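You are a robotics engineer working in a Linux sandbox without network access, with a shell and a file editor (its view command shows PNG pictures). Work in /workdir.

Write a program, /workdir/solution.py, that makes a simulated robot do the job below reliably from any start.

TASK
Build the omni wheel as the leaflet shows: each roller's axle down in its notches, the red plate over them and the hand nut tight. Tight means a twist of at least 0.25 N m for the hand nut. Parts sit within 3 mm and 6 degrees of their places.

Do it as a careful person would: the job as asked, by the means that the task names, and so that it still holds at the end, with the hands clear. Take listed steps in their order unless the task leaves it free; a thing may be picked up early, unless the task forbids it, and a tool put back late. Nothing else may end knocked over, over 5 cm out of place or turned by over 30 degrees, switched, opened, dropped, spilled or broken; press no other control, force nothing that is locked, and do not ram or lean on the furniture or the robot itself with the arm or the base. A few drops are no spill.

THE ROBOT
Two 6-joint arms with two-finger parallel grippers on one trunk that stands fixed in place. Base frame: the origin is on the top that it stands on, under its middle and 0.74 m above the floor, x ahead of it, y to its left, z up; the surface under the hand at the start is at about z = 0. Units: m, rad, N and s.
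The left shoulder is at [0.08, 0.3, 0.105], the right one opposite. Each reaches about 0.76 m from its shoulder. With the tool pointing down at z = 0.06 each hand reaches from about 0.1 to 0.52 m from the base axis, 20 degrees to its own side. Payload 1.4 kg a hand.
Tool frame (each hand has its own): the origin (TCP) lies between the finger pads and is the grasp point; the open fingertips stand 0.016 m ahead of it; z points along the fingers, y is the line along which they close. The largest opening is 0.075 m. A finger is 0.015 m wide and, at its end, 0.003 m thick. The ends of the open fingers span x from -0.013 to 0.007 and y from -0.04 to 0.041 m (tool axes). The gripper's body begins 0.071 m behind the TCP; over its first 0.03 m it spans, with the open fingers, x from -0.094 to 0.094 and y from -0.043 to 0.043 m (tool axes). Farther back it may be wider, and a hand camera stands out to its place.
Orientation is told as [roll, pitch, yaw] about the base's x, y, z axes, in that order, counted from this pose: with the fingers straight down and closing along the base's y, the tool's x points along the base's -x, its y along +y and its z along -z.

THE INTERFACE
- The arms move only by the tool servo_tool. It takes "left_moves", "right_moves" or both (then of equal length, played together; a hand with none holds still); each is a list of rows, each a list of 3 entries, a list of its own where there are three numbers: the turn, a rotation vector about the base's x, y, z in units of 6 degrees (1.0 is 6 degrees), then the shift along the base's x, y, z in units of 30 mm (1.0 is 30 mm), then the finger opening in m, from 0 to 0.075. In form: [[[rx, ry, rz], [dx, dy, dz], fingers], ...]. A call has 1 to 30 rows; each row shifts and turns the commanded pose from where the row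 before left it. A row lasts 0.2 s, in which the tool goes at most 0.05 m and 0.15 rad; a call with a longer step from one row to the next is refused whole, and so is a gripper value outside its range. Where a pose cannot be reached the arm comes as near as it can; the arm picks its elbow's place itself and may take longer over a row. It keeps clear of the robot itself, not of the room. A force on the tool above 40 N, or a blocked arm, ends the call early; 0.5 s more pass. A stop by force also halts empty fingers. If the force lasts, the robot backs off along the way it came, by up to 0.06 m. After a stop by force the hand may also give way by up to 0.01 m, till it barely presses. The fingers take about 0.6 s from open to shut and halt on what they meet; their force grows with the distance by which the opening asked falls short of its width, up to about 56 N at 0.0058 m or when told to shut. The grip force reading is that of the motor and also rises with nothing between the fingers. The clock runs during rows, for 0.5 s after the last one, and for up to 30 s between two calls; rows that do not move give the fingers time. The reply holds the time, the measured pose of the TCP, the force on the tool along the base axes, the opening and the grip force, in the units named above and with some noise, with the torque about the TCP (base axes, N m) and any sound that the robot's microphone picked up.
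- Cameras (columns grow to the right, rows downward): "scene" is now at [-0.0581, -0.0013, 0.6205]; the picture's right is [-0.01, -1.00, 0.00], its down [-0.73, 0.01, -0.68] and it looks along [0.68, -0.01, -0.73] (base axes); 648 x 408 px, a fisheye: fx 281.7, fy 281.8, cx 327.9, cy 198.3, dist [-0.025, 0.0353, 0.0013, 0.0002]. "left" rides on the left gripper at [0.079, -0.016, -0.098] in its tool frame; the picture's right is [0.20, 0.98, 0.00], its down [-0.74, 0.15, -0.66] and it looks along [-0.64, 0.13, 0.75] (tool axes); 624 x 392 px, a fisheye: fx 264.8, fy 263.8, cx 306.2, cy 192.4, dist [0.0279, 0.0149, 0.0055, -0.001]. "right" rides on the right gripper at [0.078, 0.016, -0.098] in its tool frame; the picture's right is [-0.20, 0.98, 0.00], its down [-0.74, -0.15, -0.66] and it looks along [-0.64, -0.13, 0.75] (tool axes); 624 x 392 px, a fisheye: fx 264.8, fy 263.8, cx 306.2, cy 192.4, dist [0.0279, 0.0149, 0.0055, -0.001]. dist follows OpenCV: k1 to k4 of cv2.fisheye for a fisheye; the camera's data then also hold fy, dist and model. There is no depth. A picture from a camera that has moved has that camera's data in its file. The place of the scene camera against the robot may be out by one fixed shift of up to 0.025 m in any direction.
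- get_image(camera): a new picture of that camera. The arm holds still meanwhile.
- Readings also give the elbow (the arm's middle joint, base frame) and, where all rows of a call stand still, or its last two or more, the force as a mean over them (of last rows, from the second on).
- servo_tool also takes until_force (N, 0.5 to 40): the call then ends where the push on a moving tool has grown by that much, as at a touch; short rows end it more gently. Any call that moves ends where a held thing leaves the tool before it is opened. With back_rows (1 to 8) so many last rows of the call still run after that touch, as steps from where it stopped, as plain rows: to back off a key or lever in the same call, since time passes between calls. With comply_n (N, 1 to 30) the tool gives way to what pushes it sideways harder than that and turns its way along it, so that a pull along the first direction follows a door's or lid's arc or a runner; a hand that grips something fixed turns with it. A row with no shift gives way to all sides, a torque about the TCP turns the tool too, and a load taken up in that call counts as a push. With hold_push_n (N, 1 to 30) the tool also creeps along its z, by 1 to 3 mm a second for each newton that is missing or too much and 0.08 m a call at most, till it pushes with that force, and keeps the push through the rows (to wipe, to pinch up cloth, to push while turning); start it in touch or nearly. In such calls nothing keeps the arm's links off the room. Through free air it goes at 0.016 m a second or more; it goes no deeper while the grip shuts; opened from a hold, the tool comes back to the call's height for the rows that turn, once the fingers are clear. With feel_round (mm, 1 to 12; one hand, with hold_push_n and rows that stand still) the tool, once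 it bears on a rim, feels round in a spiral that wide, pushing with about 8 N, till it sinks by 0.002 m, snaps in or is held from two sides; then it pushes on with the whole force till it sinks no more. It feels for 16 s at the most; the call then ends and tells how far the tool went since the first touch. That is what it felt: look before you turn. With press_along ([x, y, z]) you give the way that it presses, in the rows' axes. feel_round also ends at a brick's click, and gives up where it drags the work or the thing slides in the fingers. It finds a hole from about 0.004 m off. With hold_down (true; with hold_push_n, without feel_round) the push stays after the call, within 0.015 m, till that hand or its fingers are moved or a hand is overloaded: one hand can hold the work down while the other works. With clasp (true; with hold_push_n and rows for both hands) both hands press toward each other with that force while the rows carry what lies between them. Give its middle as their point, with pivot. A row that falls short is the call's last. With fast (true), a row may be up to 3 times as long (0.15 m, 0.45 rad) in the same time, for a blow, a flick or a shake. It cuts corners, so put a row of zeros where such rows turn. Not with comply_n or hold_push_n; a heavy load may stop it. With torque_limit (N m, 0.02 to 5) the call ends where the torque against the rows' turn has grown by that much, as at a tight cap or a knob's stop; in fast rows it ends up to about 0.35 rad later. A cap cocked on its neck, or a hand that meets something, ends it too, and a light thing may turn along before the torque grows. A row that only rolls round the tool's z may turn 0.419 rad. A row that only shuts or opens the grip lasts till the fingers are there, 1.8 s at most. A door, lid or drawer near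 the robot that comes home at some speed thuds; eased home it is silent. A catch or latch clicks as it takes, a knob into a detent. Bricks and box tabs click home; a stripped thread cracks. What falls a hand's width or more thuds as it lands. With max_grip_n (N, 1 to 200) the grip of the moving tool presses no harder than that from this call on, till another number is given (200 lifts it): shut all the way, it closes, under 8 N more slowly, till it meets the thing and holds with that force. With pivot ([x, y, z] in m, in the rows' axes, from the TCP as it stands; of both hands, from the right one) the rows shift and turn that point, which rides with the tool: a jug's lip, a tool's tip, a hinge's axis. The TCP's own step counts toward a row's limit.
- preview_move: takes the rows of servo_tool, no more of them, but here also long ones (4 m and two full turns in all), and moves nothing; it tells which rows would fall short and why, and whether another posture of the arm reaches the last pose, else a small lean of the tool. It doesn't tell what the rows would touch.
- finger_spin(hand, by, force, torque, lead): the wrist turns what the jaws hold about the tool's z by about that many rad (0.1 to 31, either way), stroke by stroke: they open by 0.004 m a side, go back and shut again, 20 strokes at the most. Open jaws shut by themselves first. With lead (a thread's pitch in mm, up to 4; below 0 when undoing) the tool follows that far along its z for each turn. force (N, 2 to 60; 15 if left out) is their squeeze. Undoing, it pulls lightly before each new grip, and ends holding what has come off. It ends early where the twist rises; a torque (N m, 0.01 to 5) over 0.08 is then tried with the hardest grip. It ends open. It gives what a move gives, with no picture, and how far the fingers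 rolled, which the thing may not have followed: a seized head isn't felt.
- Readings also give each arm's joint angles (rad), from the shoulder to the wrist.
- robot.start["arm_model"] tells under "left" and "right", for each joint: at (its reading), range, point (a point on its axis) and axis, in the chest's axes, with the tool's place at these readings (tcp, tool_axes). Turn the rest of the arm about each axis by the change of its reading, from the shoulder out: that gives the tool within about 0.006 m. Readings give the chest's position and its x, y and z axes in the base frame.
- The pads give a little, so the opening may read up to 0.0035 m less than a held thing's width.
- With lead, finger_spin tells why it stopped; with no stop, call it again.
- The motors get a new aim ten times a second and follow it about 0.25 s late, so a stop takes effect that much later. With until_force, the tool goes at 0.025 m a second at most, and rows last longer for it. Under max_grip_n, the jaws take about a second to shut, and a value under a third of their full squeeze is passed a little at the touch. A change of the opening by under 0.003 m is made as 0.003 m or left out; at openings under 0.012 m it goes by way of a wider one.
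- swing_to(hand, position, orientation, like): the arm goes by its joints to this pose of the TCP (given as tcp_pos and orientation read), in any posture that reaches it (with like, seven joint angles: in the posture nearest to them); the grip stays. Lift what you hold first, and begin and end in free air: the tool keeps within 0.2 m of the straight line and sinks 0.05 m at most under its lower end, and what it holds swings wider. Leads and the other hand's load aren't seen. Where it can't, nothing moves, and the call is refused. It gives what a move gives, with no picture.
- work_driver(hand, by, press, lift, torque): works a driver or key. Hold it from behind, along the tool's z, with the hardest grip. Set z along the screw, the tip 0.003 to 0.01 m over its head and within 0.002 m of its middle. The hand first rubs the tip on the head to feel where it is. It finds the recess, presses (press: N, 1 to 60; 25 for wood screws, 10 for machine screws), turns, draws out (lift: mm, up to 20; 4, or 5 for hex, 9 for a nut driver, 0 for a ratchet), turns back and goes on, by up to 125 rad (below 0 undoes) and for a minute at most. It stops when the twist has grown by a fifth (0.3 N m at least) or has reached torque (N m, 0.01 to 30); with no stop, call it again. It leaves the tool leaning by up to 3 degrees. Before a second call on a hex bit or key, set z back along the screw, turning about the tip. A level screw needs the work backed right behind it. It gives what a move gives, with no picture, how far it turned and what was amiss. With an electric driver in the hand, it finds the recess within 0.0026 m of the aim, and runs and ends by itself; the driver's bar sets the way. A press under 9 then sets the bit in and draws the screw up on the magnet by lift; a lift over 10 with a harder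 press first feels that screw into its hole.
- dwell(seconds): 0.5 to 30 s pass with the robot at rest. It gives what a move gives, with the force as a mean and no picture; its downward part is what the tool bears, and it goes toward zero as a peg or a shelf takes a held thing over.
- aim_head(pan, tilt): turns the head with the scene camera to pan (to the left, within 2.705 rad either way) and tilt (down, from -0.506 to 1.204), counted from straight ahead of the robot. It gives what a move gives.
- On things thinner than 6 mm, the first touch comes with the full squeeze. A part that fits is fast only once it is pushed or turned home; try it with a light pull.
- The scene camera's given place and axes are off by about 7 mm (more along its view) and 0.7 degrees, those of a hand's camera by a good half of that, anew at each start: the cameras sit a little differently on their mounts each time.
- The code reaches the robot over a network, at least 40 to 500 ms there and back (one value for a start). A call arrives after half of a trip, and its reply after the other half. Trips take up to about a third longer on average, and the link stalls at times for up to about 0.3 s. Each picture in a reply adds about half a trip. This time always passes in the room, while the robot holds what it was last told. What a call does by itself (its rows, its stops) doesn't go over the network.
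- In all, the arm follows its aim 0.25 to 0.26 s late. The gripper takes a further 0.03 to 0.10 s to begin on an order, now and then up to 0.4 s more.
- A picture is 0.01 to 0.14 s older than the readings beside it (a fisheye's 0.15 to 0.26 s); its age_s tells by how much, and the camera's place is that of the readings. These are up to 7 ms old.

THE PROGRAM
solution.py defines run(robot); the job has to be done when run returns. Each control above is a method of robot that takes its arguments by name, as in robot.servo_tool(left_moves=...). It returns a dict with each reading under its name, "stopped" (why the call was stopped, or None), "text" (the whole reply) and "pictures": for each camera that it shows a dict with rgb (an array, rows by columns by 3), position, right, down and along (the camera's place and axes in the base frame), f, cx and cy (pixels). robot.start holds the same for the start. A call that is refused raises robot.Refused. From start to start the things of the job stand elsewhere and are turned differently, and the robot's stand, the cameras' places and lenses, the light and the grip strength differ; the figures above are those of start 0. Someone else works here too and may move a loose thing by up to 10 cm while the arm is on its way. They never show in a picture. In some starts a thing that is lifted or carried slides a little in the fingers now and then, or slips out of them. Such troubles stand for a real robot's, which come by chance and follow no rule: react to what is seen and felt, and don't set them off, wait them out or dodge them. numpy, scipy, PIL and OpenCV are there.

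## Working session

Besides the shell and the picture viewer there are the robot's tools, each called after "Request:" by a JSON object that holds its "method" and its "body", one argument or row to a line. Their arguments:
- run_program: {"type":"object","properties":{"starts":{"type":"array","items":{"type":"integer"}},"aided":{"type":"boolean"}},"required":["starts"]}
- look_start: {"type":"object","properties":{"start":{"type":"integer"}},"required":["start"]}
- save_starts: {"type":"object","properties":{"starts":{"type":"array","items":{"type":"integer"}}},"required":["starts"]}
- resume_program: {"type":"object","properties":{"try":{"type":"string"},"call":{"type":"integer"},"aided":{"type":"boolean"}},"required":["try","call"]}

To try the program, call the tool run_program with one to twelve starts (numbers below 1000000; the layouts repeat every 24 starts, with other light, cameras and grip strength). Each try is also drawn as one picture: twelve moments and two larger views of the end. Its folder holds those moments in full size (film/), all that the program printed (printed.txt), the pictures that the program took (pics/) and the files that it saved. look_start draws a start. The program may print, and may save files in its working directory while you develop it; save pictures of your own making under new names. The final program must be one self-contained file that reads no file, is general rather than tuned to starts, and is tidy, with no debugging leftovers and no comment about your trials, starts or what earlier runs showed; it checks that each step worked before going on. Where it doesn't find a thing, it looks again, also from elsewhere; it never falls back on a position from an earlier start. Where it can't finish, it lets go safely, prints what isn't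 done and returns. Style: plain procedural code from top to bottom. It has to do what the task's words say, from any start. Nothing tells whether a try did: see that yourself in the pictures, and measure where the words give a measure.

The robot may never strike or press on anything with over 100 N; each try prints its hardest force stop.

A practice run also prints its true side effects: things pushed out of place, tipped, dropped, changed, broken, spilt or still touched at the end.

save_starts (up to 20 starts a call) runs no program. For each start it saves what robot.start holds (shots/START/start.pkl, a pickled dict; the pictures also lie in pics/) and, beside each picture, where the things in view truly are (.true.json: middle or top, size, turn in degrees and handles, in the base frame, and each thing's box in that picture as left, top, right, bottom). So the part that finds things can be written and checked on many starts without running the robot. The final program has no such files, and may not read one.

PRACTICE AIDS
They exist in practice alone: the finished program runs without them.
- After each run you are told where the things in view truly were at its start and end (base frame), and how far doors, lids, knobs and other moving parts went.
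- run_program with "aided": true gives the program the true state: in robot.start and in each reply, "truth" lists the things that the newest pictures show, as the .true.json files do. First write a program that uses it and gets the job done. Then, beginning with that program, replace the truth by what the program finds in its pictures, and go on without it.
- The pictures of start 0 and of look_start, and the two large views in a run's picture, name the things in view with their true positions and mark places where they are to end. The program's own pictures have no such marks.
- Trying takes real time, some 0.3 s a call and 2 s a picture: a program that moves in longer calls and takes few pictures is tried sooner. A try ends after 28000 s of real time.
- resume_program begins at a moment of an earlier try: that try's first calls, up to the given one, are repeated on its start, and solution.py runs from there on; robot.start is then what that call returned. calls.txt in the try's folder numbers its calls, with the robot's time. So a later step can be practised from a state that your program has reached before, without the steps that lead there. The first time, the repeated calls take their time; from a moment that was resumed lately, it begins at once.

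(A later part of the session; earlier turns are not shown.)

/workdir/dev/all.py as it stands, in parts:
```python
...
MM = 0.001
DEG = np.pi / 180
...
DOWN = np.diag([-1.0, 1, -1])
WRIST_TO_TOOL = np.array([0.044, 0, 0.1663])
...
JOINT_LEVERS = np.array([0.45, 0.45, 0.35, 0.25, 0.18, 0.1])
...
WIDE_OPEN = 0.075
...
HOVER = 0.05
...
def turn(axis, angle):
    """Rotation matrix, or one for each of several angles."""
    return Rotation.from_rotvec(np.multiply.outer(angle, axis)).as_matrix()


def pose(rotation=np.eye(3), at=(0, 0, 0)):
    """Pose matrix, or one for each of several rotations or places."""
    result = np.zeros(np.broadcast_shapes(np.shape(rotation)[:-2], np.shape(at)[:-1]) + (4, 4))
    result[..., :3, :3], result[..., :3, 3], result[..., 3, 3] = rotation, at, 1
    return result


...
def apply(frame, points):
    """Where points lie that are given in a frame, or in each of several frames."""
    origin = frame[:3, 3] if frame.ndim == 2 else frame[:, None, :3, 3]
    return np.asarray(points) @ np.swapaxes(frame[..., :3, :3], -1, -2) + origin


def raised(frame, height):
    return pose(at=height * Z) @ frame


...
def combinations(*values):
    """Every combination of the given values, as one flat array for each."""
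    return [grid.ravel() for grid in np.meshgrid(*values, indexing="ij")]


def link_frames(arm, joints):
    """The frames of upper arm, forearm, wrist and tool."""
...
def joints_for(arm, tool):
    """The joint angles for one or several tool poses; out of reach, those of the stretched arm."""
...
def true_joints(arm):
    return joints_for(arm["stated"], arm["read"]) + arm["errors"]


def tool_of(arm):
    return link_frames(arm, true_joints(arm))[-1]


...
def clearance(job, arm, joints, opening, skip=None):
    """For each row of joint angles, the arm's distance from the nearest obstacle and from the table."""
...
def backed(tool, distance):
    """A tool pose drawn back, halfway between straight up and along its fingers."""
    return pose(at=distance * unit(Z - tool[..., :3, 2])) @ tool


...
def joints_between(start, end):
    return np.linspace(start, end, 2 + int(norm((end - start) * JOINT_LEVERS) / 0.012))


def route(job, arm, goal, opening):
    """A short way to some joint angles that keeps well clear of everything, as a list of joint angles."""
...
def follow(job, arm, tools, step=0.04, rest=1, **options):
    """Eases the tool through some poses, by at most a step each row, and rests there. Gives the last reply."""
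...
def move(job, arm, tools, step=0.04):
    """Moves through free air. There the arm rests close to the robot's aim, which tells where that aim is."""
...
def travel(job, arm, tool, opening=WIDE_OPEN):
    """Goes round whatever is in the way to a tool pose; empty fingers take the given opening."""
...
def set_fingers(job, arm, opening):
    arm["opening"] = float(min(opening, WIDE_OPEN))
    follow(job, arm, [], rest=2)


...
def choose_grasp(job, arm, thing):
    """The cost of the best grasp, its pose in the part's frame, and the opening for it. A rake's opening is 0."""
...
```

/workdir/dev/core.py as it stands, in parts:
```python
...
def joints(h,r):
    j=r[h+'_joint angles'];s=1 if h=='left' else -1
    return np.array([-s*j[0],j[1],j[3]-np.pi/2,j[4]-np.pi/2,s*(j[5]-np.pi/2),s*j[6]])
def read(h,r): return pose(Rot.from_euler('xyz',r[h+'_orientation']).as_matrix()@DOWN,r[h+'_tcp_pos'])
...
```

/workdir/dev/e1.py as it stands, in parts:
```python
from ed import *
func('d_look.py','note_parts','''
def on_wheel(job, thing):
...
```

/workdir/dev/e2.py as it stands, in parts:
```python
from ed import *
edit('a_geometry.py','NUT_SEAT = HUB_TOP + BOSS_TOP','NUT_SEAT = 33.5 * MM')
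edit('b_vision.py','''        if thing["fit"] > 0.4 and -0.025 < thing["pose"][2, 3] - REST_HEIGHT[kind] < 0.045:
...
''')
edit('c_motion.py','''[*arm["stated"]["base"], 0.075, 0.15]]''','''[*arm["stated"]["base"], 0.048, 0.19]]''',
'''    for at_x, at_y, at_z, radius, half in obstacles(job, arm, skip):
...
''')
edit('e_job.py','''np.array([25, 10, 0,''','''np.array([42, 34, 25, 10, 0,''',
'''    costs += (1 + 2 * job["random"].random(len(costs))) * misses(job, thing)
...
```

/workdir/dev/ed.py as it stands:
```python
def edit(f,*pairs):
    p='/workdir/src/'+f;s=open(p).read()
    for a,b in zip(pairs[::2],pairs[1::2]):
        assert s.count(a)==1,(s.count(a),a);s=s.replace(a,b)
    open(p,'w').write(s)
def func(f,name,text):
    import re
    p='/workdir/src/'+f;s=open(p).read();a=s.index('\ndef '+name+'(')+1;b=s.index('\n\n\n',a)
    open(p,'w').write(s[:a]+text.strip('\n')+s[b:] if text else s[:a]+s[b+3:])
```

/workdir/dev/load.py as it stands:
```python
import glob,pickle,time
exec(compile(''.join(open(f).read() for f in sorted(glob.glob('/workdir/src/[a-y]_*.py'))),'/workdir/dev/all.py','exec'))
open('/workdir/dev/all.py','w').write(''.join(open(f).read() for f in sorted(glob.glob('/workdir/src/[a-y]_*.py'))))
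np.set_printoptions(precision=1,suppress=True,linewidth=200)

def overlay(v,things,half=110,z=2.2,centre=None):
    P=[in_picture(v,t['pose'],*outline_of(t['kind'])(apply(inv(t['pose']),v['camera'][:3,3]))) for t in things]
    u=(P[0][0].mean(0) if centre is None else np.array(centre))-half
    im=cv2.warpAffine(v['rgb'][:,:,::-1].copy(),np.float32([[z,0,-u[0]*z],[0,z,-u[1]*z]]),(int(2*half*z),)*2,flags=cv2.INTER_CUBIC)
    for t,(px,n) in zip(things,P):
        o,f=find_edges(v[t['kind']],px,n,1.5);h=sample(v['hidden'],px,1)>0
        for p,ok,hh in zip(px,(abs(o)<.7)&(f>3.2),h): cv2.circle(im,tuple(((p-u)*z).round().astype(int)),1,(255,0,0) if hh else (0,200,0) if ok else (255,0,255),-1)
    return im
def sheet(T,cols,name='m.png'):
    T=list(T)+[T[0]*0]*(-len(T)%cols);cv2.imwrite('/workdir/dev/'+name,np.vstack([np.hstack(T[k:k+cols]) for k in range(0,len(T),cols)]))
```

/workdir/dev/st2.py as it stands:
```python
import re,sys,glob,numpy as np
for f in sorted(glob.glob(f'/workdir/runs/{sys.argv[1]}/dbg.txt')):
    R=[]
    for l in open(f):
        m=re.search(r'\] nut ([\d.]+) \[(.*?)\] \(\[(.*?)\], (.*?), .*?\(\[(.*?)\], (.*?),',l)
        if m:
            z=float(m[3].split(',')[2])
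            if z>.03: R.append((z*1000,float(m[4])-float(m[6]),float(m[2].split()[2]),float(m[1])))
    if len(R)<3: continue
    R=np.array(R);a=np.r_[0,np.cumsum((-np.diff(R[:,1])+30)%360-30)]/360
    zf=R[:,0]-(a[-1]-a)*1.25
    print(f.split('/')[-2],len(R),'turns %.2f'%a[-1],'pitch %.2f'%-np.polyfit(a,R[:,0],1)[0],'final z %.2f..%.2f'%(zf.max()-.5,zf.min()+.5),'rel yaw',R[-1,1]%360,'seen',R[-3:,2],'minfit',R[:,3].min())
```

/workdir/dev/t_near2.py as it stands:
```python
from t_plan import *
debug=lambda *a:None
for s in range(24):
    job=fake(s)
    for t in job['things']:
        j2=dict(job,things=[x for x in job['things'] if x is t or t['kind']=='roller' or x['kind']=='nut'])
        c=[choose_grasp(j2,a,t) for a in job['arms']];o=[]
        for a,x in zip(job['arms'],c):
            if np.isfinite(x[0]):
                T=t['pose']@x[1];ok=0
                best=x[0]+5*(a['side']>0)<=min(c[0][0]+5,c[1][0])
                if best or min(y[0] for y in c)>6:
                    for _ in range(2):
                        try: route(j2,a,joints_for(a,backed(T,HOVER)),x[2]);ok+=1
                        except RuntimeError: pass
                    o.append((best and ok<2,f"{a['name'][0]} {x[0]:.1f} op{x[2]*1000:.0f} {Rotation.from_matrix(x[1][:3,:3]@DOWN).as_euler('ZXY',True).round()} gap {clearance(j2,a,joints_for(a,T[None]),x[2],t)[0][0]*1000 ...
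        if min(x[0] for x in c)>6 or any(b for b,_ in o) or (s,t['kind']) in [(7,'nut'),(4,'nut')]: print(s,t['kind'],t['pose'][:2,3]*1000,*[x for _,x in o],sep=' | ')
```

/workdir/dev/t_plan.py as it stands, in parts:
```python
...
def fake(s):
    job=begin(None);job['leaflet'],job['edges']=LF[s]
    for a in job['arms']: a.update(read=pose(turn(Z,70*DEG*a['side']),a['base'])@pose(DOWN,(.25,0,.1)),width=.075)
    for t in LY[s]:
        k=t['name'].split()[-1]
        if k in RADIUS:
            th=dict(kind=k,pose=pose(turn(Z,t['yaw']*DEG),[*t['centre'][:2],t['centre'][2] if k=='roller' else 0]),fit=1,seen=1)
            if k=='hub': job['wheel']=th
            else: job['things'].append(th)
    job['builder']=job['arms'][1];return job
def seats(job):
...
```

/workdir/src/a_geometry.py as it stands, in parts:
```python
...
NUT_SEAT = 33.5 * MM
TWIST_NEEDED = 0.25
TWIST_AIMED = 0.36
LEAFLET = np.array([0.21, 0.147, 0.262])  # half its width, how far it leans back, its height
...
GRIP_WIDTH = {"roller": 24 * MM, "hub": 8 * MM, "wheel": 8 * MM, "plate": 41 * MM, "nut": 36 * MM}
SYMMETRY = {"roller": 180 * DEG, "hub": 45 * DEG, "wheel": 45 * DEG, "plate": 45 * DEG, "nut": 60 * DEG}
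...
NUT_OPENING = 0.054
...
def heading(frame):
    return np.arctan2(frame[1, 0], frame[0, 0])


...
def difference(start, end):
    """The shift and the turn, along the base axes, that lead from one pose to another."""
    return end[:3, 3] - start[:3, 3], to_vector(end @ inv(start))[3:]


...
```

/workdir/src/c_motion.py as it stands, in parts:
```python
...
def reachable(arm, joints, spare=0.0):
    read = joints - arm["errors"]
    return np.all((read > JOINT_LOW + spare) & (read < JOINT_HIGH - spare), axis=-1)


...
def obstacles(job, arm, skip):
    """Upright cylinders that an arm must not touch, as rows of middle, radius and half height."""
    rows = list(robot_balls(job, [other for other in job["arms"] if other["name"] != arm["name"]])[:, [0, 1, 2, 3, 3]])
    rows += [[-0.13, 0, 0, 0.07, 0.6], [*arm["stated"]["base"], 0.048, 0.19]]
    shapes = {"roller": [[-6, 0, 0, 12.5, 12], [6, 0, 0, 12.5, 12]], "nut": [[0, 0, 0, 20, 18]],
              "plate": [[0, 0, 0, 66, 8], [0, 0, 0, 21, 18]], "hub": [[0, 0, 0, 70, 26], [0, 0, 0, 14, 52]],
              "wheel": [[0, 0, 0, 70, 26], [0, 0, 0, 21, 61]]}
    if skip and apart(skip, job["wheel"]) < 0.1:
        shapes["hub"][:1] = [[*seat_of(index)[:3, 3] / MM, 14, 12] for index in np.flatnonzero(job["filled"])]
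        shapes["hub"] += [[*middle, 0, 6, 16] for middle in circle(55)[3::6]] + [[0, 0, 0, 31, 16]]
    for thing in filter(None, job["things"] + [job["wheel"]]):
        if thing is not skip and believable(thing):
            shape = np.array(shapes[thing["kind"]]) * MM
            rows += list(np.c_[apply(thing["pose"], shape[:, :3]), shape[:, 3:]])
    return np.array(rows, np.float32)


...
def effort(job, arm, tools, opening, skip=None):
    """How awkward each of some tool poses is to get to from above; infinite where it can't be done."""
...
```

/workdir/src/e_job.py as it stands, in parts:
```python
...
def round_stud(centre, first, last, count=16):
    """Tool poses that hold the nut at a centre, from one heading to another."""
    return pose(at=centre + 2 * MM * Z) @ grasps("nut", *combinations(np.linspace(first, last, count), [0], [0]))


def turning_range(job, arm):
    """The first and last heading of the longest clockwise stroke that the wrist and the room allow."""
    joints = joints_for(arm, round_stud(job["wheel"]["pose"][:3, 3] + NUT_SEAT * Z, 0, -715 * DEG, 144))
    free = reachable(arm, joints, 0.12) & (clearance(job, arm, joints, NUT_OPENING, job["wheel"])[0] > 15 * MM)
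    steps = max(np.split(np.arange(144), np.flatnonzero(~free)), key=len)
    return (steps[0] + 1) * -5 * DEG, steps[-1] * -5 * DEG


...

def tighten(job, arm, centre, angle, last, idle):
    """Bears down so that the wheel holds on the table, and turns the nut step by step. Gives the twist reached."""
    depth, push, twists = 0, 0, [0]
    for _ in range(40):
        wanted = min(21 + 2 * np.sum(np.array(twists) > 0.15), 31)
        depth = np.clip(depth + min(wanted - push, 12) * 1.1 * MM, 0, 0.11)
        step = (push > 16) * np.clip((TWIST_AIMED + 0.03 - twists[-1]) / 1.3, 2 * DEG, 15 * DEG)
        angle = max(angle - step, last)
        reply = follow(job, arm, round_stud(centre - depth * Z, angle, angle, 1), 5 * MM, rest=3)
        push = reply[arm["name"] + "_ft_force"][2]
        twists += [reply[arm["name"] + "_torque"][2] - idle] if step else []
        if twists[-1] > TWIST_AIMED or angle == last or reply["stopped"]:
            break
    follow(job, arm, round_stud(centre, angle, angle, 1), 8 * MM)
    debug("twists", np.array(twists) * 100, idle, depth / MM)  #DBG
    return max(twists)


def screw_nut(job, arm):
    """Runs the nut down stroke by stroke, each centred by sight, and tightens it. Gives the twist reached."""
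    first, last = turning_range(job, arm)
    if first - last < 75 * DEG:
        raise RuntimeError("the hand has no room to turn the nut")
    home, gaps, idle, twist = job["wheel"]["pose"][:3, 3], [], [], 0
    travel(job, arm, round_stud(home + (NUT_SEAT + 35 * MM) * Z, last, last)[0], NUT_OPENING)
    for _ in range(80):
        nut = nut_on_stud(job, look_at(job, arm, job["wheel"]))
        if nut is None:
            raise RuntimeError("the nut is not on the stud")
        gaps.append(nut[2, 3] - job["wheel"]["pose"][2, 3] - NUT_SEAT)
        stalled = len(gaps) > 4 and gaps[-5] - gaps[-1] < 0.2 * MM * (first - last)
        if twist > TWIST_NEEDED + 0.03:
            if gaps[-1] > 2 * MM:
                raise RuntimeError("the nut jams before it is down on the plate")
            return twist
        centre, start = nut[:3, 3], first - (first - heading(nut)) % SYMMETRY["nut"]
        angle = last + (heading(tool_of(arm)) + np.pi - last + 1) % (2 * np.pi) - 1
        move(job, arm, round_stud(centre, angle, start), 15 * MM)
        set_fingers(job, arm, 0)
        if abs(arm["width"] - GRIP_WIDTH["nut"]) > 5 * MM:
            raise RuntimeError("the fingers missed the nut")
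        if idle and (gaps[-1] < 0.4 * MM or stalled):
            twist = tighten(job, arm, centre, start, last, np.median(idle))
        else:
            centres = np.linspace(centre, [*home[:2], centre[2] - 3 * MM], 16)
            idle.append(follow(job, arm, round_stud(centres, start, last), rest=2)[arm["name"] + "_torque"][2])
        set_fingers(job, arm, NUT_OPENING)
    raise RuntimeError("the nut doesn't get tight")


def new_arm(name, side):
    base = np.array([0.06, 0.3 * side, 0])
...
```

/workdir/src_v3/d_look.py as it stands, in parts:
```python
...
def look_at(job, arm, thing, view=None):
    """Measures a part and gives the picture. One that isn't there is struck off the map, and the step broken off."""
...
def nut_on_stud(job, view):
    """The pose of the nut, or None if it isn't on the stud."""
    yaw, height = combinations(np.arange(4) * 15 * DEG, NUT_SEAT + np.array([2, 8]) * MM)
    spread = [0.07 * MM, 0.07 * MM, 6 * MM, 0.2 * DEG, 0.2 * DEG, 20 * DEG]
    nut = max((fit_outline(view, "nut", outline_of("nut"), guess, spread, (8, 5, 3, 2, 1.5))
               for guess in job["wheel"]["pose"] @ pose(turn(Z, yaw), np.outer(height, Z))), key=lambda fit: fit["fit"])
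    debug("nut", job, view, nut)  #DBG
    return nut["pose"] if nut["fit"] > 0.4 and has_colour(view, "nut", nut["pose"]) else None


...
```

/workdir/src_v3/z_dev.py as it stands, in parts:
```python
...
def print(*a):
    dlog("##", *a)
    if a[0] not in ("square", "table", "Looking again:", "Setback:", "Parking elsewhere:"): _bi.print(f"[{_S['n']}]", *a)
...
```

```bash
cd /workdir/dev; cat > t_route.py <<'E'
from t_plan import *
debug=lambda *a:None
for s,xy,side in [(4,(123,204),0),(6,(-14,216),0),(6,(-14,216),1),(7,(150,-256),0),(10,(281,188),1),(15,(43,73),0),(21,(323,265),1),(22,(358,44),1),(22,(378,89),1)]:
    job=fake(s);t=min(job['things'],key=lambda t:norm(t['pose'][:2,3]*1000-xy));a=job['arms'][side]
    c,h,op=choose_grasp(job,a,t);g=joints_for(a,backed(t['pose']@h,HOVER));J=np.linspace(true_joints(a),g,12)
    gap,hh=clearance(job,a,J,op);ok=[];t0=time.time()
    for _ in range(4):
        try:
            p=route(job,a,g,op);JJ=np.vstack([joints_between(x,y) for x,y in zip(p,p[1:])]);ok.append((len(JJ),round(clearance(job,a,JJ,op)[0].min()*1000)))
        except RuntimeError: pass
    print(s,side,g,(gap*1000).round(),(hh*1000).min().round(),ok,round((time.time()-t0)/4,1))
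E
python t_route.py
```

```text
4 0 [-0.6 -0.   0.7 -0.2 -0.2  0.4] [-42. -57. -61. -57. -43. -22.   7.  15.  15.  15.  15.  15.] 53.0 [] 0.1
6 0 [-2.2 -0.4  0.8 -0.3  0.1  0.8] [-49. -68. -52.  -6.   5.   2.  13.  12.  11.   9.  -7.   5.] 52.0 [] 0.1
6 1 [ 1.7  0.8 -0.7 -0.4  0.3  1.4] [14. 13. 12. 11. 11. 12. 13. 16. 20. 24. 25.  8.] 51.0 [(158, 7)] 0.8
7 0 [-1.3  0.6 -0.1 -1.3 -0.2 -0.2] [-143. -184. -206. -207. -185. -139.  -73.   -8.  -79.  -27.   14.   16.] 48.0 [] 0.1
10 1 [ 1.2  0.7 -0.4 -0.8 -0.2 -0.3] [14. 13. 12. 11. 11. 11. 11. 13. 15. 17.  2. 23.] 51.0 [(130, 11), (135, 11), (127, 11), (120, 11)] 1.3
15 0 [-1.2  0.1  0.5 -0.4 -0.4  1. ] [-45. -67. -73. -62. -35.   7.  14.  14.  14.  14.  14.   5.] 54.0 [] 0.1
21 1 [ 1.   0.9 -0.6 -1.   0.4  0.4] [ 14.  13.  11.  11.  11.  12.  -4. -46. -39.  12.  29.  34.] 49.0 [(123, 11), (114, 11)] 3.2
22 1 [ 0.9  0.7 -0.5 -0.3  0.1  0.6] [ 14.  13.  12.  11.  11.  11.  12.  -9. -13.  -0.  18.  27.] 53.0 [(110, 11), (95, 11), (91, 10), (108, 8)] 1.4
22 1 [ 0.9  0.7 -0.5 -0.6  0.1  0.2] [ 14.  13.  12.  11.  11.  11.  10. -19. -25. -16.   5.  26.] 52.0 [(136, 11), (95, 8), (107, 11)] 1.4
```

```bash
cd /workdir/dev; python - <<'E'
from ed import *
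edit('c_motion.py','0.048, 0.19]]','0.048, 0.15]]')
func('c_motion.py','route','''
def route(job, arm, goal, opening, count=60):
    """A short way to some joint angles that keeps well clear of everything, by way of some of so many random stops."""
    start = true_joints(arm)
    shares, sizes = job["random"].random((2, 25 * count, 1))
    stops = start + np.clip(1.3 * shares - 0.15, 0, 1) * (goal - start)
    stops += job["random"].normal(0, (0.6, 0.6, 0.6, 0.5, 0.15, 0.7), stops.shape) * sizes
    stops = stops[reachable(arm, stops, 0.1)]

    def room(joints):
        gap, height = clearance(job, arm, joints, opening)
        x, y, _ = np.transpose(apply(link_frames(arm, joints)[-1], [-WRIST_TO_TOOL])[:, 0] - arm["base"])
        ahead_of_base = x * np.cos(joints[:, 0]) + y * np.sin(joints[:, 0])
        return np.min([gap, height - 20 * MM, ahead_of_base - 50 * MM], axis=0)

    least = min(8 * MM, *room(np.array([start, goal])) - 3 * MM)
    stops = np.vstack([start, goal, stops[room(stops) > least + 10 * MM][:count]])
    costs = norm((stops[:, None] - stops) * JOINT_LEVERS, axis=-1) + 0.02
    checked = set()
    while True:
        totals, previous = dijkstra(costs, indices=0, return_predecessors=True)
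        if not np.isfinite(totals[1]):
            if count > 100:
                raise RuntimeError(f"the {arm['name']} arm finds no free way")
            return route(job, arm, goal, opening, 2 * count)
        path = [1]
        while path[0] != 0:
            path.insert(0, previous[path[0]])
        legs = set(zip(path, path[1:])) - checked
        if not legs:
            return stops[path]
        for a, b in legs:
            gaps = room(joints_between(stops[a], stops[b]))
            costs[a, b] *= 1 + 12 * np.mean(np.maximum(1 - gaps / (28 * MM), 0) ** 2) if gaps.min() > least else np.inf
        checked |= legs
''')
s=open('t_plan.py').read()
s=s.replace("    job['builder']=job['arms'][1];return job","""    for a,b in zip(job['arms'],(70,20)):
        angle, reach = combinations(np.arange(-60, 131, 10) * DEG, [0.2, 0.25, 0.3])
        tools = pose(turn(Z, angle * a["side"]), a["base"]) @ pose(DOWN, np.c_[reach, 0 * reach, 0*reach+.1])
        a['read']=tools[np.argmin(4 * effort(job, a, raised(tools, -HOVER / 2), WIDE_OPEN) + 1.5 * abs(angle - b*DEG))]
    job['builder']=job['arms'][1];return job""");open('t_plan.py','w').write(s)
E
time python t_near2.py
```

```text
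3 | roller | [ 708. -264.] | r 7.9 op47 [150.   0. -50.] gap 18 route 2
3 | roller | [ 625. -276.] | r 7.0 op54 [120.   0. -30.] gap 44 route 2
4 | nut | [123. 204.] | l 0.7 op50 [60.  0.  0.] gap 16 route 2
5 | roller | [ 777. -349.] | r 17.5 op0 [73. 60. -0.] gap 51 route 2
6 | roller | [-14. 216.] | l 8.8 op55 [ 75. -10.  -0.] gap 21 route 2 | r 23.7 op0 [-25.  19. -36.] gap -1 route 2
7 | nut | [ 150. -256.] | r 1.6 op50 [-120.    0.   10.] gap 11 route 2
11 | plate | [ 687. -568.] | r 8.8 op55 [-45.   0. -50.] gap 56 route 2
15 | roller | [43. 73.] | l 8.5 op51 [-135.    0.  -45.] gap 12 route 2 | r 8.8 op38 [-0.  0. 25.] gap -0 route 2
17 | roller | [ 665. -632.] | r 17.4 op0 [-176.   50.   -0.] gap 20 route 2
20 | roller | [ 572. -267.] | r 8.6 op55 [ 75.   0. -30.] gap 9 route 2
23 | plate | [ 726. -452.] | r 17.1 op0 [-18.  48. -17.] gap 49 route 2
real	1m9.217s
user	1m8.468s
sys	0m0.636s
```

```bash
cd /workdir/dev; python - <<'E'
from ed import *
edit('a_geometry.py','TWIST_AIMED = 0.36','TWIST_AIMED = 0.37')
edit('d_look.py','nut["fit"] > 0.4 and','nut["fit"] > 0.46 and')
edit('e_job.py','centre + 2 * MM * Z) @ grasps','centre + 4 * MM * Z) @ grasps',
'''2 * DEG, 15 * DEG)''','''2 * DEG, 11 * DEG)''',
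'''def tighten(''','''def grip_nut(job, arm, tools):
    """Turns the open fingers back through some poses and shuts them on the nut, their tips well above the plate."""
    move(job, arm, tools, 15 * MM)
    lead = 0
    for _ in range(4):
        sag = difference(tool_of(arm), tools[-1])[0][2]
        if abs(sag) < 1.5 * MM:
            break
        lead += 1.2 * sag
        move(job, arm, [raised(tools[-1], lead)], 5 * MM)
    set_fingers(job, arm, 0)
    if abs(arm["width"] - GRIP_WIDTH["nut"]) > 5 * MM:
        raise RuntimeError("the fingers missed the nut")


def tighten(''')
func('e_job.py','screw_nut','''
def screw_nut(job, arm):
    """Runs the nut down stroke by stroke, each centred by sight, and tightens it. Gives the twist reached.

    The nut counts as tight when it is seen to be down and has stood the twist again in a new, higher grip.
    """
    first, last = turning_range(job, arm)
    if first - last < 75 * DEG:
        raise RuntimeError("the hand has no room to turn the nut")
    home, gaps, idle, firm = job["wheel"]["pose"][:3, 3], [], [], []
    travel(job, arm, round_stud(home + (NUT_SEAT + 35 * MM) * Z, last, last)[0], NUT_OPENING)
    for _ in range(80):
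        nut = nut_on_stud(job, look_at(job, arm, job["wheel"]))
        if nut is None:
            raise RuntimeError("the nut is not on the stud")
        gaps.append(nut[2, 3] - job["wheel"]["pose"][2, 3] - NUT_SEAT)
        stalled = len(gaps) > 4 and gaps[-5] - gaps[-1] < 0.2 * MM * (first - last)
        if len(firm) >= (2 if gaps[-1] < 0.35 * MM else 4):
            if gaps[-1] > 2.5 * MM:
                raise RuntimeError("the nut jams before it is down on the plate")
            return max(firm)
        centre, start = nut[:3, 3] + len(firm) * MM * Z, first - (first - heading(nut)) % SYMMETRY["nut"]
        angle = last + (heading(tool_of(arm)) + np.pi - last + 1) % (2 * np.pi) - 1
        grip_nut(job, arm, round_stud(centre, angle, start))
        if idle and (gaps[-1] < 1.1 * MM or stalled):
            twist = tighten(job, arm, centre, start, last, np.median(idle))
            firm = firm + [twist] if twist > TWIST_NEEDED + 0.05 else []
        else:
            centres = np.linspace(centre, [*home[:2], centre[2] - 3 * MM], 16)
            idle.append(follow(job, arm, round_stud(centres, start, last), rest=2)[arm["name"] + "_torque"][2])
        set_fingers(job, arm, NUT_OPENING)
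    raise RuntimeError("the nut doesn't get tight")
''')
E
cd ..; ./build.sh; cat > dev/S <<'E'
#!/bin/bash
cd /workdir/runs; for d in $1; do echo -n "== ${d#*_start}: "; grep '##' $d/dbg.txt | grep -v 'table\|square\|built' | sed 's/## //; s/Setback: //; s/stopped in row.*left the tool.*/SLIP/' | awk '{k=$0; sub(/^\[[0-9]+\] /,"",k); if(k!=p){printf "%s; ", $0}; p=k}' | cut -c1-800;  grep twists $d/dbg.txt | sed 's/.*twists \[//; s/\].*//; s/\.[0-9]*//g' | awk '{printf "   (%d)", NF; for(i=(NF>4?NF-3:2);i<=NF;i++) printf " %s",$i}'; echo; done; cd ../dev; python st2.py "$1" | sed 's/pitch [0-9.]* //; s/rel yaw [0-9.]* //'
E
chmod +x dev/S
```

```text
(no output)
```

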